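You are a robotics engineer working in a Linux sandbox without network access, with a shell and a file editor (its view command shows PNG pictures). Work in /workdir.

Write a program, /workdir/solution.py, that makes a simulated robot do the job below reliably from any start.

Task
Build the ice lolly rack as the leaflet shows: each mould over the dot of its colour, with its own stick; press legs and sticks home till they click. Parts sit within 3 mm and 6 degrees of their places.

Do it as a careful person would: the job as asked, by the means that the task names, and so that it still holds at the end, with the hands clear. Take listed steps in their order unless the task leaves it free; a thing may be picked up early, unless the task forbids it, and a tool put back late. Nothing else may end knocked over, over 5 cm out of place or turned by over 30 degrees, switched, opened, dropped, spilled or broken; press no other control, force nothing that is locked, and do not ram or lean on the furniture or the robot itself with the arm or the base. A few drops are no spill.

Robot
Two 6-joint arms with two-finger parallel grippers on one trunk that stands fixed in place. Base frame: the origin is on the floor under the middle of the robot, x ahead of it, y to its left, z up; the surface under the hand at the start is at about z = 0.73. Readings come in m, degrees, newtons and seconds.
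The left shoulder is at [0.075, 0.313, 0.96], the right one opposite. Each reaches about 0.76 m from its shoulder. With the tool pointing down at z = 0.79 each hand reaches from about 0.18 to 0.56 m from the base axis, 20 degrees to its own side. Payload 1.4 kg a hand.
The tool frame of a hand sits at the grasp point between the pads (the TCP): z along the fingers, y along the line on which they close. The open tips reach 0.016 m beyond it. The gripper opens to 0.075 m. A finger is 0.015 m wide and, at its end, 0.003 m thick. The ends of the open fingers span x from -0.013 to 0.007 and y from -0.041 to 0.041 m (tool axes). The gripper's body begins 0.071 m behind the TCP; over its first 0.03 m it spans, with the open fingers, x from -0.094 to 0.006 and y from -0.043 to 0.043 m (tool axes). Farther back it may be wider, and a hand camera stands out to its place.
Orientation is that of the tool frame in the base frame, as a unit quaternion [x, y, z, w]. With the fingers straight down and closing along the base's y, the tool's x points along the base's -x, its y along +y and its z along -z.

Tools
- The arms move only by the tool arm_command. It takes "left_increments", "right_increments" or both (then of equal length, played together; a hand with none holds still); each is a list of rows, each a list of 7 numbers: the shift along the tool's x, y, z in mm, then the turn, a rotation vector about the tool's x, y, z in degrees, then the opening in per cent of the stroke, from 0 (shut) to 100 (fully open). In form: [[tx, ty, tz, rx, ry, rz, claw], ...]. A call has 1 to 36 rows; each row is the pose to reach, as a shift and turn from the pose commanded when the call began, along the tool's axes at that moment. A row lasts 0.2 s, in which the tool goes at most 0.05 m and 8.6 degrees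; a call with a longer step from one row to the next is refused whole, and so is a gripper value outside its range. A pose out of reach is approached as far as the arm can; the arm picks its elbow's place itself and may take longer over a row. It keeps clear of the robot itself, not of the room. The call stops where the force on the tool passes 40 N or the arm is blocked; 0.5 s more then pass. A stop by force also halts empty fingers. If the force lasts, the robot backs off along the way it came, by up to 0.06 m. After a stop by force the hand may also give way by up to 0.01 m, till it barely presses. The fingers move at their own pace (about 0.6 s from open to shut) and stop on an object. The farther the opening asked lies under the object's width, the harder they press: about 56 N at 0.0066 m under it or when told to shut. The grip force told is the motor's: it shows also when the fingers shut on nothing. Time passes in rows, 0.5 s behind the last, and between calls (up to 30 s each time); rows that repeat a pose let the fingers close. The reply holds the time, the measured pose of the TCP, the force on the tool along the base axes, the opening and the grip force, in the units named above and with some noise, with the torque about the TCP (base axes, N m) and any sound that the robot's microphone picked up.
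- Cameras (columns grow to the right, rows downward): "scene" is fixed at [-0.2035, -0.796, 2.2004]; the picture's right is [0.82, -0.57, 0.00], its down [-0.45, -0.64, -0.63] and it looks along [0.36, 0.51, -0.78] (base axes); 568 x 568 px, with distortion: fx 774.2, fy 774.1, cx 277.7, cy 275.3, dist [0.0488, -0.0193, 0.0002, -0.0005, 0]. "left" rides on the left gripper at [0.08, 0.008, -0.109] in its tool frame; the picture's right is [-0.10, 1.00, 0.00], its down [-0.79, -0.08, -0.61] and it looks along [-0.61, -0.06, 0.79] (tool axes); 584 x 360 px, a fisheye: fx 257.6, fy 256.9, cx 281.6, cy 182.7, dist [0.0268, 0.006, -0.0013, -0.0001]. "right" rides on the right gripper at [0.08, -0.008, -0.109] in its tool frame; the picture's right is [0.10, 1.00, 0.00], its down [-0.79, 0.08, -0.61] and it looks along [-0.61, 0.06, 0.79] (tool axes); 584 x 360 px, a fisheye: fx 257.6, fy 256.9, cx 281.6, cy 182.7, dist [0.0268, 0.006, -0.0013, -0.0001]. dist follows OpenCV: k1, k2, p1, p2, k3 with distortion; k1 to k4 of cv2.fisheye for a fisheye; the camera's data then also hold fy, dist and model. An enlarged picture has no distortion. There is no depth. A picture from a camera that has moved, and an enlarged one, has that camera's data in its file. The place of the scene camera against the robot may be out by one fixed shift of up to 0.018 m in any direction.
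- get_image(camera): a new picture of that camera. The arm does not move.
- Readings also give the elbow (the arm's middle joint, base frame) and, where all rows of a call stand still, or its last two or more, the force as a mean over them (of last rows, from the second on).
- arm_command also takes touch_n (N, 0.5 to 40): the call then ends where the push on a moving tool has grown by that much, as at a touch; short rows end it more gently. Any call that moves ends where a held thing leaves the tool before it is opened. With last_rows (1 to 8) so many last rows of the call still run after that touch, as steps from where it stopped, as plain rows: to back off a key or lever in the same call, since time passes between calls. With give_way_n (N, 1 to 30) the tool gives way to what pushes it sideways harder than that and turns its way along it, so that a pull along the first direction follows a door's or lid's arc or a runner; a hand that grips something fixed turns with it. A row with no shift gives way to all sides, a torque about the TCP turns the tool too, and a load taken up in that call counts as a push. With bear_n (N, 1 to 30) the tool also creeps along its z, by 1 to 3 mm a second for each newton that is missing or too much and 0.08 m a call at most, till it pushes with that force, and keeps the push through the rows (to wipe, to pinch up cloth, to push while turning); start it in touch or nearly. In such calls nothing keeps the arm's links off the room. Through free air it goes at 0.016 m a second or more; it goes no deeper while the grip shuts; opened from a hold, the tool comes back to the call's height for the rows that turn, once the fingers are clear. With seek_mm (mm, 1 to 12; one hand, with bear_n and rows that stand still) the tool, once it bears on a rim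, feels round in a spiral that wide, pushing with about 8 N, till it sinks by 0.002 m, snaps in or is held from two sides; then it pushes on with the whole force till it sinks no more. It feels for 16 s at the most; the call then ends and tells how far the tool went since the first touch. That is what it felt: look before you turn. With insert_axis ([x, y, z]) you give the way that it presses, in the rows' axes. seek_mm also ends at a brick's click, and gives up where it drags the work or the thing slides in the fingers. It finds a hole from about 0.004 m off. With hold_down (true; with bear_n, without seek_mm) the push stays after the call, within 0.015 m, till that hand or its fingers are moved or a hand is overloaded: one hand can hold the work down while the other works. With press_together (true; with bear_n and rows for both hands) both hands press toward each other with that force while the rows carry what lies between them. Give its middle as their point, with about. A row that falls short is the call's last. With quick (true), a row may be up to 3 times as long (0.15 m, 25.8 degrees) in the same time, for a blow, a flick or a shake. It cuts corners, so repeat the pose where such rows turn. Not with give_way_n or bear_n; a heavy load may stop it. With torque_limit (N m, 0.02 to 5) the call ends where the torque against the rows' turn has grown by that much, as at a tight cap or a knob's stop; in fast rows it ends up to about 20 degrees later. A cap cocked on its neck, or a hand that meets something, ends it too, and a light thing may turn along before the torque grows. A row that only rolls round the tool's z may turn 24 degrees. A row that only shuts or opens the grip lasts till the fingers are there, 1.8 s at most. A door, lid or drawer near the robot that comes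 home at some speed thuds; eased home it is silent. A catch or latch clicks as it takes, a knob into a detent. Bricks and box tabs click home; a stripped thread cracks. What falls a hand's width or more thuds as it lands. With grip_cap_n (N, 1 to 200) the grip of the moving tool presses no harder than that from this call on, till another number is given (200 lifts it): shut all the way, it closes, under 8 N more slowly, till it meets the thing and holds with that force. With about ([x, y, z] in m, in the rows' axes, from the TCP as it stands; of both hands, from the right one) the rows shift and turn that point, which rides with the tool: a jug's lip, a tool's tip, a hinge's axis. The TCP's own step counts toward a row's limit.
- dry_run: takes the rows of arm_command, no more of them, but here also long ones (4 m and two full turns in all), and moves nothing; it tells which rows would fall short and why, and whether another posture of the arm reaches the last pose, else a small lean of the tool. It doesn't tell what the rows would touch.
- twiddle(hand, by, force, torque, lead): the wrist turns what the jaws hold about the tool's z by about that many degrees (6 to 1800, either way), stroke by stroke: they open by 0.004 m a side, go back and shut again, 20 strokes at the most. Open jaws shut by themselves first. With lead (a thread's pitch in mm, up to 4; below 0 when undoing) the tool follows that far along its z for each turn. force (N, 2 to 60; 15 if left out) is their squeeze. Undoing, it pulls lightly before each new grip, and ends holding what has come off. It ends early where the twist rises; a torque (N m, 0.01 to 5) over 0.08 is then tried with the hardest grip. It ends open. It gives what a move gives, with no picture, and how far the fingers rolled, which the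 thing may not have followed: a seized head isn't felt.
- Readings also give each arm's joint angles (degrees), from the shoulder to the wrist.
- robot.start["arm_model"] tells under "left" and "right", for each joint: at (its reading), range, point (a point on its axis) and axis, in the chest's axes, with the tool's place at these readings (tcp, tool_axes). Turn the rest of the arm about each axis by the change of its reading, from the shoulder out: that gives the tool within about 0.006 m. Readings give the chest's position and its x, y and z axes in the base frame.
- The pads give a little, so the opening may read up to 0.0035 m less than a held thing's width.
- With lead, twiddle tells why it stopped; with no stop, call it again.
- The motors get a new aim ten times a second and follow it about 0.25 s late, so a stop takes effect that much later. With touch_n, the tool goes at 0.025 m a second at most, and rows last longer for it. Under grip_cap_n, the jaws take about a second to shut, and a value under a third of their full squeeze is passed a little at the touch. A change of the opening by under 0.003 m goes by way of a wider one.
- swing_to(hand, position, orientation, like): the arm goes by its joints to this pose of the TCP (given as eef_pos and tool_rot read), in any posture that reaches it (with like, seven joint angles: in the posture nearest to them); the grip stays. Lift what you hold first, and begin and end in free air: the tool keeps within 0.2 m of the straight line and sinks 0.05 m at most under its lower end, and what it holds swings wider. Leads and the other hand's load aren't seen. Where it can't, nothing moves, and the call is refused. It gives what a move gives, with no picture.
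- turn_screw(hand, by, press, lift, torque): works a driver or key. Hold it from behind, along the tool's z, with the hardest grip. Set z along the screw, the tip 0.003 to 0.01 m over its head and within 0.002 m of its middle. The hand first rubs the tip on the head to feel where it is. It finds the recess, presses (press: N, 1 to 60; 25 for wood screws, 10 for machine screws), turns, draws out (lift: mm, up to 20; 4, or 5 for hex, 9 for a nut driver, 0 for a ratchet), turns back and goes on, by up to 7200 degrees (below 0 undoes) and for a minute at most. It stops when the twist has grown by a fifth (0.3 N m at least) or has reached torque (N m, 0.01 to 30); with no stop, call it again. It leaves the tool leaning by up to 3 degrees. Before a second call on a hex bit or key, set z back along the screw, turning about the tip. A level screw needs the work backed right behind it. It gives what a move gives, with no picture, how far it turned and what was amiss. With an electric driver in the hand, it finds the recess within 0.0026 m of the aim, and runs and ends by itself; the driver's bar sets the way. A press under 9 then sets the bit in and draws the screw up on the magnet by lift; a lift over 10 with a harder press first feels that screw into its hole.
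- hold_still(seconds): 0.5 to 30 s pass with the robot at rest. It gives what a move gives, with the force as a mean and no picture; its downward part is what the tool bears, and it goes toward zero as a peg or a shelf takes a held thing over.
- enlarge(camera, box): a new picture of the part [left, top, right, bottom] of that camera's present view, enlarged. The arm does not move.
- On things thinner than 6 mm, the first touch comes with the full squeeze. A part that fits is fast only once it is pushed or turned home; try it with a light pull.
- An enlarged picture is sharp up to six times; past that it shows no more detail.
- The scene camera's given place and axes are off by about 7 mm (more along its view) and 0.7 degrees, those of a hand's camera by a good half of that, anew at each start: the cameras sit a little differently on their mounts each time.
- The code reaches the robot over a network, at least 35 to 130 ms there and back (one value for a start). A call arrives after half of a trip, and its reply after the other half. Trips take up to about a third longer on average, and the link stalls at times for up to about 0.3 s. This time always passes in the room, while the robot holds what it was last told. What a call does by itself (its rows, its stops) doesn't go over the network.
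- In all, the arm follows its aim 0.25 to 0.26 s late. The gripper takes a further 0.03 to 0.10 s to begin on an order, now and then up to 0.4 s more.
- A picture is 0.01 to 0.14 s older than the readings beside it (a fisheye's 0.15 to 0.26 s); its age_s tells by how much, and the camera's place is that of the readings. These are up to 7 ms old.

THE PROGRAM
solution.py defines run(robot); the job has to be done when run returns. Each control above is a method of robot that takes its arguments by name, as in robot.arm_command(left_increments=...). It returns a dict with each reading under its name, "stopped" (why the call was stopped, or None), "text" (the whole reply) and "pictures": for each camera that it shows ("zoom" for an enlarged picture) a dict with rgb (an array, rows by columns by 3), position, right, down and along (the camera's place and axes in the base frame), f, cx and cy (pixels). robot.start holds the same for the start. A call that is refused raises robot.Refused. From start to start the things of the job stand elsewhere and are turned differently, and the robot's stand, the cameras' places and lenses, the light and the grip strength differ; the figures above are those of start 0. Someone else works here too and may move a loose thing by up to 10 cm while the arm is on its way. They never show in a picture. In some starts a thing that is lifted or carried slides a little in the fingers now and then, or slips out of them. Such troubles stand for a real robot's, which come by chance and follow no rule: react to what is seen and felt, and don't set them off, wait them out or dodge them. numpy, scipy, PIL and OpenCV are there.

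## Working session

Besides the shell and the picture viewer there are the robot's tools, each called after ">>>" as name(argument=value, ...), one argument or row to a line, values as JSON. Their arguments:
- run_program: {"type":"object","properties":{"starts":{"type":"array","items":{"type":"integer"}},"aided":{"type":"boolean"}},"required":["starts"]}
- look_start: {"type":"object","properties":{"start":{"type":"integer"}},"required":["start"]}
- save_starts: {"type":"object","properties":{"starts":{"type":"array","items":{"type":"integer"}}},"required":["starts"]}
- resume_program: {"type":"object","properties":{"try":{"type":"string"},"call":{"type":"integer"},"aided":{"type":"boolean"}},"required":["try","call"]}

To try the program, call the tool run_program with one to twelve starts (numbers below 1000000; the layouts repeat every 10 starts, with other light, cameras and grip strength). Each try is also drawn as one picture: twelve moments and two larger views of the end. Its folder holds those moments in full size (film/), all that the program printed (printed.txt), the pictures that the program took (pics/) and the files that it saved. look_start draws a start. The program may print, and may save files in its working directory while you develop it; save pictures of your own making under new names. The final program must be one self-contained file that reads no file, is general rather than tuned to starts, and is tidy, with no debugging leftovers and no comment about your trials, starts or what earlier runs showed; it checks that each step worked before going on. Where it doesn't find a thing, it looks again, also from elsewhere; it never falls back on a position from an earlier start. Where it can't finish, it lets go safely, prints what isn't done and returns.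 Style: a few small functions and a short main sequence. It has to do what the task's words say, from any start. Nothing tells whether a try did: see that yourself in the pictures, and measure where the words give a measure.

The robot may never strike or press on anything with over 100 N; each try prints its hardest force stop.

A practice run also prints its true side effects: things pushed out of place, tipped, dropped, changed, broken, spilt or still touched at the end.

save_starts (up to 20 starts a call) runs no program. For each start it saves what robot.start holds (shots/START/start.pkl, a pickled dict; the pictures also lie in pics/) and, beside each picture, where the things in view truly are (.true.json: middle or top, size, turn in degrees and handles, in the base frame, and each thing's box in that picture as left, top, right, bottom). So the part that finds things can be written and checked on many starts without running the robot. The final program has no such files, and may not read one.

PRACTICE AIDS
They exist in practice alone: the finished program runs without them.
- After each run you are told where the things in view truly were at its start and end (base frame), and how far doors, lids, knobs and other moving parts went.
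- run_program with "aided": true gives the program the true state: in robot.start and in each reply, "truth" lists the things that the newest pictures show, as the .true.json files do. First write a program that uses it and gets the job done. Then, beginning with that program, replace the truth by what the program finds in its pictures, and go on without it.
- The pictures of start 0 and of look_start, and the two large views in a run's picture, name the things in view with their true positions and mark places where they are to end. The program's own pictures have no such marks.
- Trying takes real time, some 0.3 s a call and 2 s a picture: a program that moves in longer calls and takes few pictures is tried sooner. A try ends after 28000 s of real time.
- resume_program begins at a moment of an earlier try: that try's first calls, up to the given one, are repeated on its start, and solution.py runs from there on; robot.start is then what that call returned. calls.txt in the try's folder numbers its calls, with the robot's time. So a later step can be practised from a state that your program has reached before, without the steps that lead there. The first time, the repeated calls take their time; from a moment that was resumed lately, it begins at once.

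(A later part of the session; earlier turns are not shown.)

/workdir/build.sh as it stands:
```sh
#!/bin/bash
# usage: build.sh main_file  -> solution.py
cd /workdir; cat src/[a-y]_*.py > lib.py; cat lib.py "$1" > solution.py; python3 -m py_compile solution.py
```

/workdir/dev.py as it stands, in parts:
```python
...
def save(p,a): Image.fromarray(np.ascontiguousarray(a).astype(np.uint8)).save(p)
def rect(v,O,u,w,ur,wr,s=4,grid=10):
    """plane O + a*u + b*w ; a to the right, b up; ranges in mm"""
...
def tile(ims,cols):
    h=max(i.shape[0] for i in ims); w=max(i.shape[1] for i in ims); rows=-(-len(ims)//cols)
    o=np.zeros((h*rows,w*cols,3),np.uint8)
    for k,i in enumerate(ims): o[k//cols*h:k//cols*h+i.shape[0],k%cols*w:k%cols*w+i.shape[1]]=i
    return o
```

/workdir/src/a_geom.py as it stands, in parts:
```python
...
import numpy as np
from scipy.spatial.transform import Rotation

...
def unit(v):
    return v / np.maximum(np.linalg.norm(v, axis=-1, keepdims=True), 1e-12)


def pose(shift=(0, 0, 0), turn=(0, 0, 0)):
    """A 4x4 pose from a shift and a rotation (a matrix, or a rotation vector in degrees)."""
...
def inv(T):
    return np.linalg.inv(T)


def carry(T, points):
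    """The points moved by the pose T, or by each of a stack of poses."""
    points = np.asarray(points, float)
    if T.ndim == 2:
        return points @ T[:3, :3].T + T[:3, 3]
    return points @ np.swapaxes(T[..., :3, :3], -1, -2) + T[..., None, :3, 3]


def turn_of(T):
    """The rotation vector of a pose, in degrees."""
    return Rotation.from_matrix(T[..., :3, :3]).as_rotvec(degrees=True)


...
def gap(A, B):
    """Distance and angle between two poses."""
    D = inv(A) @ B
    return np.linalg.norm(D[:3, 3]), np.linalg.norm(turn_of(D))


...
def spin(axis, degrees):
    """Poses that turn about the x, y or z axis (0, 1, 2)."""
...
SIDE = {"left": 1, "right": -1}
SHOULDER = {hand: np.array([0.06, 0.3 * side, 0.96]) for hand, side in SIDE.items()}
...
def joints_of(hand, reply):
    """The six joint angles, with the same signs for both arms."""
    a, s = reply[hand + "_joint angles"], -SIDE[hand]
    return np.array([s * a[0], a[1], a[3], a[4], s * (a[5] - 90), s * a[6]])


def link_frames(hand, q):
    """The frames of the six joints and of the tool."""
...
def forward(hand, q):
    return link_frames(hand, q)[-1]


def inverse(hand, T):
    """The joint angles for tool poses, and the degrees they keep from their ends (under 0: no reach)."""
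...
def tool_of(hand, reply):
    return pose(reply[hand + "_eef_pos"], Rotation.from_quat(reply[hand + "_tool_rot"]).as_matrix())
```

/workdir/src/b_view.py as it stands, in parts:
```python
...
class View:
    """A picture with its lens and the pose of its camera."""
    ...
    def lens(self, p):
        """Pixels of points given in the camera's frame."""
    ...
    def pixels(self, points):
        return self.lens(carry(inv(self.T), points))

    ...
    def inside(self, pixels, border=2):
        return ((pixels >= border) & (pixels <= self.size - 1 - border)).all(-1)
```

View /workdir/v/a.png

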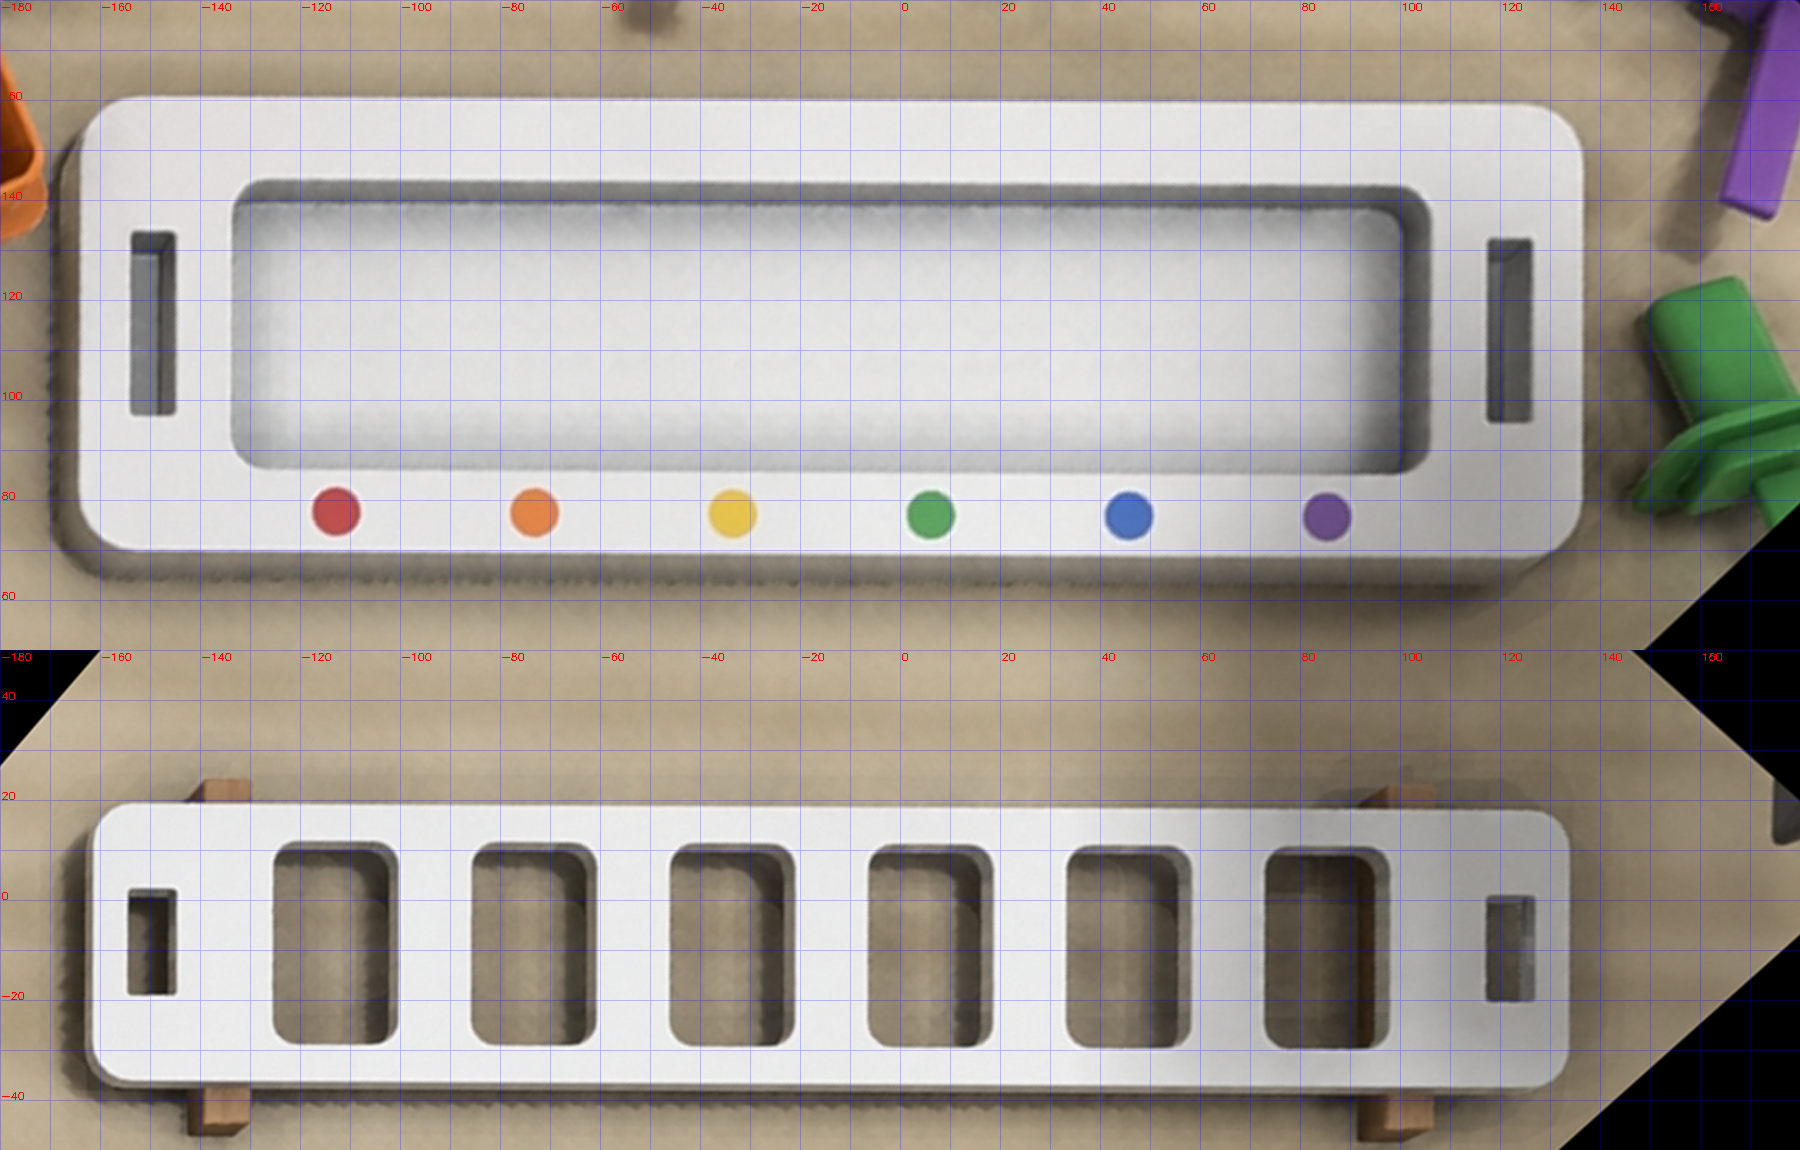

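```bash
cd /workdir; cat > src/c_shape.py <<'E'


# ---------------------------------------------------------------- shapes (sizes in mm, frames in m)

def ring(size, radius, z, at=(0, 0), like=None):
    """Points round a level rectangle with round corners, and their outward directions."""
    counts = [max(2, int((s - 2 * radius) / (2.0 if s < 100 else 4.0))) for s in like or size]
    points, outward = [], []
    for k in range(4):
        out, along = np.rint(spin(2, 90 * k)[:3, :2].T)
        reach, half, n = size[k % 2] / 2, size[1 - k % 2] / 2 - radius, counts[1 - k % 2]
        for s in (np.arange(n) + 0.5) / n * 2 - 1:
            points.append(out * reach + along * half * s)
            outward.append(out)
        for a in np.radians([0, 22.5, 45, 67.5, 90]):
            outward.append(out * np.cos(a) + along * np.sin(a))
            points.append(out * (reach - radius) + along * half + outward[-1] * radius)
    return (np.array(points) + (*at, z)) / 1000, np.array(outward)


class Block:
    """A convex solid between two level rectangles with round corners."""

    def __init__(self, z0, z1, size, top=None, radius=0.5, at=(0, 0)):
        self.low, self.out = ring(size, radius, z0, at)
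        self.high = ring(top or size, radius, z1, at, like=size)[0]
        self.along = np.cross(Z, self.out)
        self.side = unit(np.cross(self.along, self.high - self.low))
        keep = np.unique(self.out.round(3), axis=0, return_index=True)[1]
        self.normals = np.vstack([self.side[keep], Z, -Z])
        self.offsets = np.r_[(self.side * self.low).sum(1)[keep], z1 / 1000, -z0 / 1000]
        self.corners = np.vstack([self.low, self.high])

    def edges(self, eye):
        """Points on the outline seen from the eye, with the outline's direction and its outward side."""
        facing = ((eye - self.low) * self.side).sum(1) > 0
        found = []
        for rim, up in ((self.high, Z), (self.low, -Z)):
            lid = (eye - rim[0]) @ up > 0
            pick = facing != lid
            found.append((rim[pick], self.along[pick], self.side[pick] + up))
        length = self.high[0, 2] - self.low[0, 2]
        share = (np.arange(int(length / 0.002)) + 0.5)[:, None] / max(1, int(length / 0.002))
        for i in np.flatnonzero(facing != np.roll(facing, 1)):
            line = self.high[i] - self.low[i]
            found.append((self.low[i] + share * line, share * 0 + unit(line), share * 0 + self.side[i] + self.side[i - 1]))
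        return [np.vstack(column) for column in zip(*found)]


class Hull:
    """The convex solid round some points."""

    def __init__(self, corners):
        self.corners = np.asarray(corners, float) / 1000
        planes = np.unique(ConvexHull(self.corners).equations.round(6), axis=0)
        self.normals, self.offsets = planes[:, :3], -planes[:, 3]


def crossed(solid, eye, points, grow=0.0, beyond=1.0):
    """Which of the lines from the eye to the points (or so many times as far) pass through the solid."""
    start = (solid.offsets + grow - solid.normals @ eye)[:, None]
    rate = solid.normals @ (points - eye).T
    t = start / np.where(np.abs(rate) < 1e-12, 1e-12, rate)
    return np.where(rate < 0, t, 0).max(0) < np.minimum(np.where(rate >= 0, t, beyond).min(0), beyond)


class Shape:
    """A part: its solids, the way it shows in a picture, and the rims of its top face if these are what shows."""

    def __init__(self, solids, rims=(), holes=()):
        self.solids = solids
        self.corners = np.vstack([s.corners for s in solids])
        lines = [(p, n) for p, n in rims] + [(p, -n) for p, n in holes]
        self.rim = [np.vstack(column) for column in zip(*lines)]

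    def edges(self, eye):
        if self.rim:
            points, out = self.rim
            keep = eye[2] - points[:, 2] > 0.12 * np.linalg.norm(eye - points, axis=1)
            return points[keep], np.cross(Z, out[keep]), out[keep]
        found = []
        for solid in self.solids:
            points, along, out = solid.edges(eye)
            free = np.ones(len(points), bool)
            for other in self.solids:
                if other is not solid:
                    free &= ~crossed(other, eye, points, 0.0003, 9)
            found.append((points[free], along[free], out[free]))
        return [np.vstack(column) for column in zip(*found)]
E
sed -i 's/^from scipy.spatial.transform import Rotation/from scipy.spatial import ConvexHull\nfrom scipy.spatial.transform import Rotation/' src/a_geom.py
cat > cal1.py <<'E'
# bundle adjustment of the plate+base rims over hand-camera zooms
from dev import *
from scipy.optimize import least_squares
from scipy.sparse import lil_matrix
log=pickle.load(open(sys.argv[1],'rb')); PX,PY=float(sys.argv[2]),float(sys.argv[3])
names='pw pl pr hw hl sw sl sy bw bl br rw rl rr tw tl bz bx dx dr grow'.split()
P0=dict(pw=56,pl=298,pr=8,hw=25.2,hl=40.7,sw=9.6,sl=21.6,sy=137,bw=91.5,bl=303,br=12,rw=58,rl=242,rr=7,tw=9.2,tl=37,bz=757,bx=125,dx=-37.5,dr=5,grow=0)
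def model(p):
    o=[]
    def R(size,r,z,at,like,s=1): 
        a,b=ring(size,r,z,at,like=like); o.append((a,b*s))
    def RR(size,r,z,at,like,r0,s=1):
        # fixed counts
        a,b=ring(size,r,z,at,like=(like[0]+2*(r-r0),like[1]+2*(r-r0))); o.append((a,b*s))
    RR((56,298),p['pr'],759,(0,0),(56.5,299),8)
    for k in range(6): R((p['hl'],p['hw']),5,759,(0,-100+40*k),(40.7,25.2),-1)
    for s in (-1,1): R((p['sl'],p['sw']),1,759,(0,s*p['sy']),(21,9),-1)
    RR((p['bw'],p['bl']),p['br'],p['bz'],(p['bx'],0),(91.5,303),12)
    RR((p['rw'],p['rl']),p['rr'],p['bz'],(p['bx'],0),(58.5,243),7,-1)
    for s in (-1,1): R((p['tl'],p['tw']),1,p['bz'],(p['bx'],s*p['sy']),(37,9),-1)
    for k in range(6): R((2*p['dr'],2*p['dr']),p['dr'],p['bz'],(p['bx']+p['dx'],-100+40*k),(1,1),-1)
    return np.vstack([a for a,b in o])+[PX,PY,0],np.vstack([b for a,b in o])
def search(v,T,pts,out,R):
    v0=v.T; v.T=T; a=v.pixels(pts); t=unit(v.pixels(pts+np.cross(Z,out)*1e-4)-a); b=v.pixels(pts+out*1e-4)-a; v.T=v0
    n=t[:,::-1]*[1,-1]; n*=np.sign((n*b).sum(1))[:,None]
    s=np.arange(-R-1,R+2); g=(a[:,None]+s[None,:,None]*n[:,None]).astype(np.float32)
    prof=cv2.remap(v.ch,g[...,0],g[...,1],cv2.INTER_LINEAR); d=prof[:,:-2]-prof[:,2:]
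    k=np.argmax(d*np.exp(-.5*(s[1:-1]/R)**2),1).clip(1,2*R-1); i=np.arange(len(k))
    sub=.5*(d[i,k-1]-d[i,k+1])/np.minimum(d[i,k-1]-2*d[i,k]+d[i,k+1],-1e-6)
    ok=v.inside(a,R+2)&(d[i,k]>8)&(np.abs(sub)<1)&(prof[i,k]>90)&(cv2.remap(v.dark,a[:,:1].astype('f'),a[:,1:].astype('f'),0)[:,0]==0)
    return a+n*(k-R+sub)[:,None],n,ok
views=[]
pts,out=model(P0)
for h,Tc,r,fish,z in log:
    v=View(z); v.ch=cv2.GaussianBlur(v.rgb.min(2).astype('f'),(0,0),.8)
    v.dark=cv2.dilate(cv2.morphologyEx(((v.rgb.max(2)<100)&(np.ptp(v.rgb,axis=2)<14)).astype('u1'),cv2.MORPH_OPEN,np.ones((9,9))),np.ones((9,9)))
    # coarse: rotation search on gradient
    gx=cv2.GaussianBlur(cv2.Sobel(v.ch,cv2.CV_32F,1,0),(0,0),3); gy=cv2.GaussianBlur(cv2.Sobel(v.ch,cv2.CV_32F,0,1),(0,0),3)
    best=(-1,None)
    for roll in np.arange(-6,7,2.):
        T=v.T@pose(turn=(0,0,roll)); _,n,_=search(v,T,pts,out,2); a=v.lens(carry(inv(T),pts)); ok=v.inside(a); ai=a[ok].round().astype(int)
        kx=np.zeros_like(gx);ky=kx.copy(); np.add.at(kx,(ai[:,1],ai[:,0]),-n[ok,0]); np.add.at(ky,(ai[:,1],ai[:,0]),-n[ok,1])
        sc=cv2.matchTemplate(np.pad(gx,50),kx,cv2.TM_CCORR)+cv2.matchTemplate(np.pad(gy,50),ky,cv2.TM_CCORR)
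        j=np.unravel_index(sc.argmax(),sc.shape)
        if sc.max()>best[0]: best=(sc.max(),T@pose(turn=np.degrees([(j[0]-50)/v.f[0]*.9,-(j[1]-50)/v.f[0]*.9,0])))
    T=best[1]
    for R in (14,12,8,6,4,3,3):
        tg,n,ok=search(v,T,pts,out,R)
        f=lambda x:((v.lens(carry(inv(T@pose(x[:3]/1e3,x[3:])),pts[ok]))-tg[ok])*n[ok]).sum(1)
        s=least_squares(f,np.zeros(6),loss='cauchy',f_scale=R/6,max_nfev=20); T=T@pose(s.x[:3]/1e3,s.x[3:])
    v.fit=T; v.h=h; v.r=r; v.q=np.median(np.abs(s.fun)); v.n=ok.sum(); views.append(v)
good=[v for v in views if v.q<.45]
print(len(good),len(views),[round(v.q,2) for v in views])
free=[k for k in names if k not in('pw','pl','grow')]; P=dict(P0)
for it in range(3):
    pts,out=model(P); obs=[search(v,v.fit,pts,out,3) for v in good]
    def fv(v,o,x,pts): return ((v.lens(carry(inv(v.fit@pose(x[:3]/1e3,x[3:6])),pts[o[2]]))-o[0][o[2]])*o[1][o[2]]).sum(1)+x[6]
    dP=[model({**P,k:P[k]+.01})[0] for k in free]; H=np.zeros((len(free),)*2); g=np.zeros(len(free)); keep=[]
    for v,o in zip(good,obs):
        r0=fv(v,o,np.zeros(7),pts); w=1/(1+(r0/.4)**2)
        A=np.array([(fv(v,o,e*.01,pts)-r0)/.01 for e in np.eye(7)]).T; B=np.array([(fv(v,o,np.zeros(7),p)-r0)/.01 for p in dP]).T
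        Ai=np.linalg.solve(A.T@(A*w[:,None]),(A*w[:,None]).T); Bp=B-A@Ai@B; rp=r0-A@Ai@r0
        H+=Bp.T@(Bp*w[:,None]); g+=Bp.T@(rp*w); keep.append((Ai,B,r0))
    dx=-np.linalg.solve(H,g)
    for k,d in zip(free,dx): P[k]+=d
    for v,(Ai,B,r0) in zip(good,keep): x=-Ai@(r0+B@dx); v.fit=v.fit@pose(x[:3]/1e3,x[3:6]); v.bias=x[6]
print({k:round(float(x),2) for k,x in P.items()})
res=[]
for v in good:
    Tr=tool_of(v.h,v.r); Tt=v.fit@inv(v.T)@Tr; D=inv(Tr)@Tt
    print(v.h[0],joints_of(v.h,v.r).round(0),'world dp',(Tt-Tr)[:3,3]*1e3,'tool rot',turn_of(D),'bias %.2f q %.2f n %d'%(v.bias,v.q,v.n))
    res.append((v.h,v.r,v.T,v.fit))
pickle.dump(res,open(sys.argv[1][:-4]+'_fit.pkl','wb'))
E
./build.sh exp/e1.py; time python3 cal1.py runs/004_start6/log.pkl .28 -.01
```

```text
44 44 [np.float64(0.11), np.float64(0.12), np.float64(0.09), np.float64(0.1), np.float64(0.15), np.float64(0.15), np.float64(0.08), np.float64(0.1), np.float64(0.09), np.float64(0.13), np.float64(0.13), np.float64(0.11), np.float64(0.14), np.float64(0.12), np.float64(0.12), np.float64(0.12), np.float64(0.1), np.float64(0.11), np.float64(0.11), np.float64(0.11), np.float64(0.11), np.float64(0.13), np.float64(0.19), np.float64(0.18), np.float64(0.2), np.float64(0.22), np.float64(0.22), np.float64(0.22), np.float64(0.2), np.float64(0.2), np.float64(0.17), np.float64(0.21), np.float64(0.27), np.float64(0.22), np.float64(0.21), np.float64(0.21), np.float64(0.21), np.float64(0.19), np.float64(0.23), np.float64(0.22), np.float64(0.25), np.float64(0.16), np.float64(0.25), np.float64(0.21)]
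{'pw': 56.0, 'pl': 298.0, 'pr': 8.45, 'hw': 25.06, 'hl': 40.79, 'sw': 9.69, 'sl': 21.36, 'sy': 136.99, 'bw': 91.84, 'bl': 303.63, 'br': 12.51, 'rw': 58.46, 'rl': 242.21, 'rr': 7.69, 'tw': 9.05, 'tl': 36.93, 'bz': 758.42, 'bx': 124.8, 'dx': -37.67, 'dr': 4.76, 'grow': 0.0}
r [ 60.  19.  92.  74.  16. -37.] world dp [2.99 7.   2.73] tool rot [ 2.12  1.23 -3.15] bias -0.02 q 0.11 n 1142
r [ 35.   5. 108.  54. -11. -47.] world dp [1.43 1.96 1.8 ] tool rot [ 1.48  1.59 -3.32] bias 0.01 q 0.12 n 1293
r [43. 20. 84. 68.  6. -8.] world dp [3.17 2.54 2.78] tool rot [ 2.27  0.03 -3.25] bias -0.01 q 0.09 n 1261
r [ 22.   7. 106.  68. -23.  25.] world dp [ 1.54 -1.09 -3.77] tool rot [ 2.16 -1.44 -3.42] bias 0.01 q 0.10 n 1200
r [ 54.  10. 110.  57.  22.  36.] world dp [4.15 0.9  3.06] tool rot [ 1.78 -2.08 -3.24] bias -0.03 q 0.15 n 1064
r [46. 24. 95. 67.  7. 57.] world dp [ 4.99 -0.66  0.14] tool rot [ 0.96 -2.8  -2.98] bias -0.05 q 0.15 n 1116
r [44. 22. 91. 76.  2. 24.] world dp [ 5.5   2.03 -0.01] tool rot [ 2.31 -1.64 -3.13] bias 0.00 q 0.08 n 965
r [ 65.  -5. 122.  48.  22. -27.] world dp [1.8  3.47 3.38] tool rot [ 2.12  0.76 -3.44] bias 0.01 q 0.10 n 1345
r [ 58.   2. 121.  48.   9. -34.] world dp [2.56 3.5  2.8 ] tool rot [ 2.    1.19 -3.38] bias -0.01 q 0.09 n 1063
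r [ 45.   7. 107.  57.   7.  36.] world dp [ 3.36 -0.6   0.67] tool rot [ 1.8  -1.93 -3.32] bias -0.03 q 0.13 n 1276
r [ 55.  11. 105.  49.   8.  20.] world dp [3.46 0.43 1.38] tool rot [ 2.2  -1.09 -3.36] bias -0.05 q 0.13 n 1302
r [ 67.  12. 107.  52.  28. -29.] world dp [1.39 4.83 4.26] tool rot [ 2.15  0.9  -3.41] bias -0.02 q 0.11 n 1283
r [ 42.   9. 118.  21. -11.  88.] world dp [ 0.14 -2.15 -3.9 ] tool rot [ 0.2  -2.71 -3.48] bias -0.04 q 0.14 n 834
r [ 31.  28.  90.  55. -25.  87.] world dp [-0.53 -1.92 -4.66] tool rot [ 0.23 -2.97 -3.21] bias -0.03 q 0.12 n 1195
r [ 58.   0. 121.  48.  13. -19.] world dp [3.62 2.72 2.67] tool rot [ 2.33  0.52 -3.29] bias 0.01 q 0.12 n 1285
r [51. 20. 90. 69.  6. 51.] world dp [3.35 0.31 0.4 ] tool rot [ 1.5  -2.5  -3.36] bias -0.03 q 0.12 n 1213
r [56. 15. 92. 69. 22. 10.] world dp [3.52 2.94 3.29] tool rot [ 2.36 -0.82 -3.22] bias -0.01 q 0.10 n 1183
r [ 23.  12. 108.  54. -26.  66.] world dp [-0.35 -2.32 -4.82] tool rot [ 0.98 -2.63 -3.29] bias -0.02 q 0.11 n 1307
r [ 21.  14. 114.  54. -32. 100.] world dp [-2.69 38.66 -4.36] tool rot [-0.32 -3.03 -3.23] bias -0.05 q 0.11 n 748
r [ 55. -14. 125.  44.  14. -11.] world dp [2.39 1.53 2.69] tool rot [ 2.16  0.02 -3.41] bias -0.01 q 0.11 n 1245
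r [ 30.  15. 112.  43. -26.  39.] world dp [ 1.98 -1.58 -3.92] tool rot [ 2.05 -1.78 -3.24] bias -0.04 q 0.11 n 1010
r [ 58.  -2. 136.  11.   8.  98.] world dp [ 1.71 -3.73 -2.69] tool rot [-0.4  -2.69 -3.6 ] bias -0.03 q 0.13 n 1049
l [-42.  12. 106.  53.  -6.  -7.] world dp [ 5.58 -6.56  2.54] tool rot [-2.11 -2.16  1.38] bias 0.17 q 0.19 n 1086
l [-35.  32.  89.  63.  18. -64.] world dp [ 1.97  0.11 -6.37] tool rot [ 0.27 -3.32  2.23] bias 0.12 q 0.18 n 1222
l [-60.  17.  96.  56. -22. -20.] world dp [ 2.34 -9.72  4.77] tool rot [-1.67 -2.66  1.15] bias 0.13 q 0.20 n 1210
l [-49.  36.  74.  74.   0.  -7.] world dp [ 5.4  -9.33 -2.14] tool rot [-2.36 -2.24  1.56] bias 0.16 q 0.22 n 1192
l [-37.  16. 107.  52.  11.  30.] world dp [ 3.28 -9.33  0.9 ] tool rot [-2.97 -0.22  1.97] bias 0.14 q 0.22 n 1161
l [-38.  16. 100.  62.  18.  47.] world dp [ 1.99 -9.56  0.95] tool rot [-2.83  0.82  2.  ] bias 0.14 q 0.22 n 1031
l [ -45.   23.   91.   65.   -0. -104.] world dp [ 0.92  1.74 -0.66] tool rot [ 2.34 -2.4   1.52] bias 0.11 q 0.20 n 1198
l [-56.  -4. 126.  30. -12. -51.] world dp [ 4.14 -3.95  5.19] tool rot [-0.13 -3.09  1.43] bias 0.15 q 0.20 n 1330
l [-44.  11. 112.  36.   6. -79.] world dp [ 3.1  -0.05 -0.3 ] tool rot [ 1.1  -2.95  1.87] bias 0.13 q 0.17 n 1029
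l [ -62.   18.   97.   57.  -15. -107.] world dp [ 0.88 -1.18  2.37] tool rot [ 2.44 -2.26  1.26] bias 0.16 q 0.21 n 1326
l [-43.  28.  82.  75.  -5.  40.] world dp [  1.91 -12.73   0.2 ] tool rot [-3.05  0.03  1.55] bias 0.21 q 0.27 n 1260
l [-52.  26.  87.  70.  -9. -89.] world dp [ 3.26 -0.65  0.34] tool rot [ 1.75 -2.88  1.25] bias 0.13 q 0.22 n 1321
l [-54.  19.  93.  48.  -6. -99.] world dp [1.8  0.1  0.96] tool rot [ 1.96 -2.47  1.47] bias 0.16 q 0.21 n 983
l [-43.   6. 105.  50. -10.  27.] world dp [  0.91 -10.81   6.21] tool rot [-2.67 -0.69  1.5 ] bias 0.16 q 0.21 n 1096
l [-38.   7. 107.  54.   3. -31.] world dp [ 4.88 -3.84  1.3 ] tool rot [-1.17 -2.91  1.86] bias 0.16 q 0.21 n 1252
l [-55.  13. 110.  52.  -7.  43.] world dp [  0.1 -12.9   2.9] tool rot [-2.82  0.38  1.31] bias 0.15 q 0.19 n 1084
l [-51.  21.  87.  79.  -7. -68.] world dp [ 4.34 -3.49 -0.74] tool rot [ 0.94 -3.49  1.46] bias 0.17 q 0.23 n 1230
l [-53.  24.  80.  75. -14. -30.] world dp [ 5.16 -7.23  2.  ] tool rot [-1.24 -2.93  1.17] bias 0.18 q 0.22 n 1255
l [-37.   2. 107.  61.  12. -59.] world dp [ 4.09 -0.43 -2.56] tool rot [ 0.04 -3.23  2.05] bias 0.20 q 0.25 n 1282
l [-43.  47.  60.  67.  10. -94.] world dp [ 1.12  1.5  -4.12] tool rot [ 1.75 -2.75  1.79] bias 0.11 q 0.16 n 865
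l [-33.  24.  87.  71.  13.  20.] world dp [ 4.17 -8.7  -1.71] tool rot [-2.98 -0.73  2.15] bias 0.18 q 0.25 n 1125
l [-76.  35.  75.  78. -30.  24.] world dp [ -4.38 -17.5    0.32] tool rot [-3.07 -0.65  0.76] bias 0.18 q 0.21 n 1281
real	0m10.992s
user	0m10.897s
sys	0m1.120s
```

```bash
cd /workdir; cat > cal2.py <<'E'
from dev import *
from scipy.optimize import least_squares
res=pickle.load(open(sys.argv[1],'rb'))
def grav(h,q):
    F=link_frames(h,q); m=[0,1.4,1.0,.45,.35,.8]
    com=[(0,0,0),(0,0,.13),(.12,0,.05),(0.02,0,-.05),(0,0,-.02),(0.01,0,.08)]
    ax=[F[0][:3,2],F[1][:3,1],F[2][:3,1],F[3][:3,1],-F[4][:3,0],F[5][:3,2]]
    return np.array([sum(np.cross(carry(F[k],com[k])-F[j][:3,3],-9.81*m[k]*Z)@ax[j] for k in range(j,6)) for j in range(6)])
for h in SIDE:
    D=[(inverse(h,tool_of(h,r))[0],tool_of(h,r),Tv,Tf) for hh,r,Tv,Tf in res if hh==h]
    D=[d for d in D if np.linalg.norm((d[3]@inv(d[2])@d[1]-d[1])[:3,3])<.03]
    G=[grav(h,d[0]) for d in D]
    for name,n in (('off+mount',12),('+compl',16),('+base',22),('+scale',28)):
        def f(x):
            x=np.r_[x,np.zeros(28-len(x))]; o=[]
            for (q,Tr,Tv,Tf),g in zip(D,G):
                qq=q+x[:6]+np.r_[0,x[12:16],0]*g+x[22:28]*(q-[0,15,100,55,0,0])/100
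                S=pose(SHOULDER[h]); M=S@pose(x[16:19]/1e3,x[19:22])@inv(S)@forward(h,qq)@pose(x[6:9]/1e3,x[9:12])
                E=inv(M)@Tf@inv(Tv)@Tr; o.append(np.r_[E[:3,3]*1e3,turn_of(E)*4])
            return np.r_[np.ravel(o),x[:n]*.02]
        s=least_squares(f,np.zeros(n)); e=s.fun[:-n].reshape(-1,6)
        print(h,name,'rms',e.std(0)/[1,1,1,4,4,4],'\n   ',s.x)
        if n==16:
            for (q,*_),g,ee in zip(D,G,e): print('      ',q.round(0),g.round(2),ee/[1,1,1,4,4,4])
E
python3 cal2.py runs/004_start6/log_fit.pkl
```

```text
left off+mount rms [1.36 0.86 0.81 0.27 0.25 0.14] 
    [-1.79 -0.45  1.2  -2.19 -2.7   0.11 -6.58  0.33 -2.79  0.1  -0.35 -0.16]
left +compl rms [1.33 0.83 0.54 0.26 0.25 0.14] 
    [-1.81 -1.23  0.99 -1.97 -2.73  0.01 -6.44  0.24 -1.23  0.13 -0.29 -0.07  0.08  0.01  0.39  0.36]
       [-42.  12. 106.  53.  -5.  -7.] [ 0.    7.14  5.41  0.3   0.06 -0.01] [ 0.7   0.51 -0.2  -0.08  0.13 -0.15]
       [-35.  32.  89.  63.  18. -64.] [ 0.    9.48  5.   -0.05 -0.28  0.01] [ 0.98  1.05  0.29  0.6  -0.02  0.12]
       [-59.  17.  97.  56. -22. -20.] [ 0.    8.    5.48  0.31  0.24 -0.02] [ 0.24 -0.69 -0.22 -0.33  0.35  0.17]
       [-49.  36.  74.  75.   0.  -7.] [ 0.   10.1   5.07 -0.14 -0.01 -0.  ] [-0.3   0.83  0.23  0.16 -0.1  -0.16]
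       [-37.  16. 107.  52.  11.  30.] [ 0.    7.55  5.16  0.17 -0.09  0.01] [-0.18 -0.48  0.13 -0.25 -0.15 -0.01]
       [-38.  16. 100.  62.  18.  47.] [ 0.    7.6   5.23  0.09 -0.16  0.01] [-0.36  0.05 -0.24 -0.39 -0.18 -0.13]
       [ -45.   23.   91.   65.    0. -104.] [ 0.    8.66  5.33  0.15 -0.08  0.  ] [-0.21  1.04 -0.24  0.1   0.13 -0.19]
       [-56.  -4. 126.  31. -12. -52.] [0.   5.28 5.84 0.83 0.07 0.02] [ 0.11 -1.74  0.7  -0.5  -0.24  0.29]
       [-44.  11. 112.  36.   6. -79.] [ 0.    7.32  5.69  0.7  -0.14  0.03] [-0.21 -0.59  0.16  0.19 -0.37  0.15]
       [ -62.   18.   97.   57.  -15. -107.] [0.   8.14 5.51 0.35 0.11 0.02] [ 1.18 -0.33  0.85 -0.22 -0.22  0.04]
       [-43.  28.  82.  75.  -5.  40.] [ 0.    9.12  5.08 -0.13  0.1  -0.  ] [-0.11 -0.55 -0.05  0.1  -0.17 -0.04]
       [-53.  26.  87.  69.  -9. -89.] [ 0.    8.92  5.2   0.02  0.03 -0.  ] [ 0.23  0.84  0.43 -0.16  0.19 -0.2 ]
       [-54.  19.  93.  48.  -6. -99.] [0.   8.64 5.87 0.68 0.   0.03] [-1.07 -0.85  1.16  0.02 -0.35  0.03]
       [-43.   6. 105.  50. -10.  27.] [ 0.    6.73  5.77  0.57  0.15 -0.02] [-0.38 -0.58 -1.51 -0.15  0.22  0.18]
       [-38.   7. 107.  53.   3. -31.] [ 0.    6.56  5.59  0.41 -0.07  0.01] [ 1.48 -0.68 -0.61 -0.08 -0.15  0.13]
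       [-55.  13. 110.  51.  -7.  43.] [ 0.    7.11  5.19  0.2   0.14 -0.01] [-1.57  0.9   0.04  0.1   0.29 -0.18]
       [-51.  21.  87.  79.  -7. -68.] [ 0.    8.17  5.05 -0.16  0.02 -0.01] [ 2.37 -0.41 -0.32  0.14  0.22 -0.02]
       [-53.  24.  80.  75. -14. -30.] [ 0.    8.8   5.27  0.05  0.13 -0.02] [ 0.74  0.8  -0.29 -0.08  0.34 -0.13]
       [-37.   2. 107.  61.  12. -59.] [ 0.    5.83  5.55  0.34 -0.21  0.02] [ 1.97 -0.31 -0.05  0.13 -0.18  0.05]
       [-43.  47.  60.  67.  10. -94.] [ 0.   11.72  5.47  0.25 -0.2   0.01] [-3.14  1.06 -0.65  0.5   0.07 -0.12]
       [-33.  24.  87.  71.  13.  20.] [ 0.    8.66  5.14 -0.06 -0.13  0.02] [ 0.63 -1.    0.21 -0.07 -0.33  0.11]
       [-76.  35.  75.  78. -30.  24.] [ 0.    9.92  5.02 -0.19  0.37 -0.03] [-3.09  1.14  0.2   0.27  0.51  0.07]
left +base rms [0.56 0.45 0.29 0.06 0.07 0.09] 
    [-0.23 -0.12  0.16 -1.67 -2.4   0.98 -6.57  1.01  0.31  0.13 -0.18  0.21  0.05  0.01  0.41  0.8  -8.31 -4.14 -0.39 -0.23 -0.56 -0.24]
left +scale rms [0.54 0.44 0.27 0.06 0.07 0.09] 
    [-0.29 -0.89  0.53 -1.42 -2.47  0.99 -6.84  0.94 -0.12  0.16 -0.27  0.21  0.16 -0.1   0.39 -0.82 -8.53 -4.11 -1.6  -0.31 -0.59 -0.28 -0.23 -1.48  0.05 -0.12 -2.02  0.02]
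right off+mount rms [0.85 0.91 0.8  0.16 0.21 0.18] 
    [ 1.18  0.26  0.05 -0.27  2.76 -0.99 -2.8   0.31 -1.78 -0.26 -0.32 -1.22]
right +compl rms [0.75 0.53 0.54 0.15 0.22 0.16] 
    [ 1.2   0.61 -0.91 -0.24  2.78 -0.95 -2.84  0.34 -1.31 -0.28 -0.33 -1.23 -0.05  0.16  0.28 -0.24]
       [ 60.  19.  92.  74.  16. -37.] [ 0.    7.87  5.05 -0.15 -0.23  0.01] [-1.57 -0.79  0.34 -0.26  0.15  0.11]
       [ 35.   5. 108.  54. -11. -47.] [0.   6.39 5.62 0.43 0.08 0.  ] [-0.76  0.25 -0.79  0.35 -0.15 -0.  ]
       [43. 21. 84. 68.  6. -8.] [ 0.    8.45  5.46  0.24 -0.08  0.01] [-0.22 -0.13 -0.59 -0.09  0.11  0.11]
       [ 22.   7. 106.  67. -23.  25.] [ 0.    6.26  5.18  0.    0.31 -0.03] [ 1.59  1.28  0.28 -0.2  -0.38 -0.09]
       [ 54.  10. 110.  57.  22.  36.] [ 0.    6.63  5.19  0.12 -0.22  0.02] [ 0.79  0.03 -0.06  0.08  0.24  0.04]
       [46. 24. 95. 67.  7. 57.] [ 0.    8.41  4.96 -0.13 -0.02  0.01] [-0.36  0.06  0.21 -0.05  0.16  0.36]
       [44. 22. 91. 76.  2. 24.] [ 0.    8.08  4.95 -0.24  0.01  0.01] [-0.82  1.19 -0.44 -0.01  0.09  0.24]
       [ 65.  -5. 122.  48.  22. -27.] [ 0.    4.81  5.61  0.47 -0.29  0.04] [-0.45  0.14  0.8   0.06  0.09 -0.1 ]
       [ 58.   2. 121.  48.   9. -34.] [ 0.    5.63  5.27  0.29 -0.15  0.02] [-0.63 -0.06  0.19  0.06  0.1  -0.01]
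       [ 45.   7. 108.  56.   7.  36.] [ 0.    6.52  5.46  0.3  -0.04  0.  ] [ 0.84  0.29 -0.18  0.   -0.04  0.06]
       [ 55.  11. 105.  49.   8.  20.] [ 0.    7.23  5.64  0.49 -0.07  0.  ] [-0.01 -0.62  0.29  0.16  0.1  -0.01]
       [ 67.  12. 107.  52.  28. -29.] [ 0.    7.15  5.34  0.27 -0.36  0.04] [-0.05 -0.49  1.08 -0.18  0.34 -0.19]
       [ 42.   9. 119.  21. -11.  88.] [ 0.    7.19  5.81  0.96  0.18 -0.04] [ 0.32 -0.36 -0.32 -0.07 -0.28 -0.32]
       [ 31.  28.  91.  55. -25.  87.] [ 0.    9.36  5.37  0.27  0.36 -0.01] [-0.12 -0.27 -0.85 -0.06 -0.13  0.11]
       [ 58.   0. 121.  48.  13. -19.] [ 0.    5.43  5.37  0.33 -0.18  0.02] [-0.22 -0.37  0.6   0.11  0.1   0.07]
       [51. 20. 90. 69.  6. 51.] [ 0.    8.21  5.26  0.05 -0.02  0.01] [ 0.75  0.53 -0.19  0.19  0.11 -0.  ]
       [56. 15. 92. 69. 21. 10.] [ 0.    7.53  5.38  0.15 -0.24  0.03] [ 0.23  0.09  0.3  -0.    0.41  0.05]
       [ 23.  11. 108.  54. -26.  67.] [ 0.    6.99  5.31  0.24  0.37 -0.02] [ 1.39 -0.52 -0.76 -0.26 -0.2  -0.01]
       [ 55. -14. 125.  44.  14. -11.] [ 0.    3.89  5.93  0.73 -0.17  0.02] [-0.72  0.46  0.12  0.2  -0.23 -0.05]
       [ 30.  15. 112.  43. -26.  39.] [ 0.    7.36  5.2   0.32  0.35 -0.04] [ 0.4  -0.19 -0.7   0.07 -0.33  0.02]
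       [ 58.  -3. 136.  11.   8.  98.] [ 0.    5.37  5.75  1.1  -0.02 -0.05] [-0.4  -0.51  0.66 -0.11 -0.26 -0.38]
right +base rms [0.37 0.29 0.23 0.05 0.04 0.07] 
    [ 0.31 -0.44  1.01 -0.36  2.22 -1.42 -2.62 -0.32 -2.22 -0.23 -0.26 -1.21  0.05 -0.02  0.48  0.67  1.04  5.25 -1.89  0.1  -0.85  0.3 ]
right +scale rms [0.34 0.28 0.22 0.05 0.04 0.07] 
    [ 0.24  0.6   0.63 -0.49  2.21 -1.45 -2.37 -0.36 -1.87 -0.22 -0.18 -1.18 -0.1   0.09  0.5   2.19  1.36  5.64 -1.35  0.15 -0.89  0.25  0.28  2.03 -0.18 -0.14  1.72 -0.01]
```

```bash
cd /workdir; cat > t2.py <<'E'
from dev import *
log=pickle.load(open('runs/004_start6/log.pkl','rb'))
for h,T,r,f,z in log[:3]+log[-3:]:
    a,b=View(f),View(z); print(gap(a.T,b.T),z['f'],z['cx'],z['cy'], (inv(tool_of(h,r))@a.T)[:3,3]*1e3)
ims=[]
for i in range(10):
    d=pickle.load(open(f'shots/{i}/start.pkl','rb'))
    c=[t for t in json.load(open(f'shots/{i}/pics/000_right.true.json'))['things'] if t['name']=='rack plate'][0]['centre']
    if i in (0,1,2,3,4,5,6,8): ims.append(rect(View(d['pictures']['scene']),[c[0]+.125,c[1],.735],-Y,X,(-750,700),(-280,450),.6,50))
save('v/a.png',tile(ims,2))
E
python3 t2.py
```

```text
(np.float64(6.206335383118183e-17), np.float64(3.676390848724774e-16)) 367.9 295.9 423.9 [  80.68   -8.68 -109.82]
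(np.float64(5.551115123125783e-17), np.float64(5.500197726674271e-16)) 367.9 295.9 423.9 [  79.74   -8.56 -109.89]
(np.float64(1.1102230246251565e-16), np.float64(3.89724939289576e-15)) 367.9 295.9 423.9 [  79.95   -8.28 -109.72]
(np.float64(1.5700924586837752e-16), np.float64(2.9045501743315834e-15)) 367.9 295.9 423.9 [  79.63    6.84 -109.03]
(np.float64(1.3877787807814457e-16), np.float64(0.0015864845184995543)) 367.9 295.9 423.9 [  79.71    8.43 -109.15]
(np.float64(2.7755575615628914e-17), np.float64(4.800698257547357e-15)) 367.9 295.9 423.9 [  80.21    8.47 -108.99]
```

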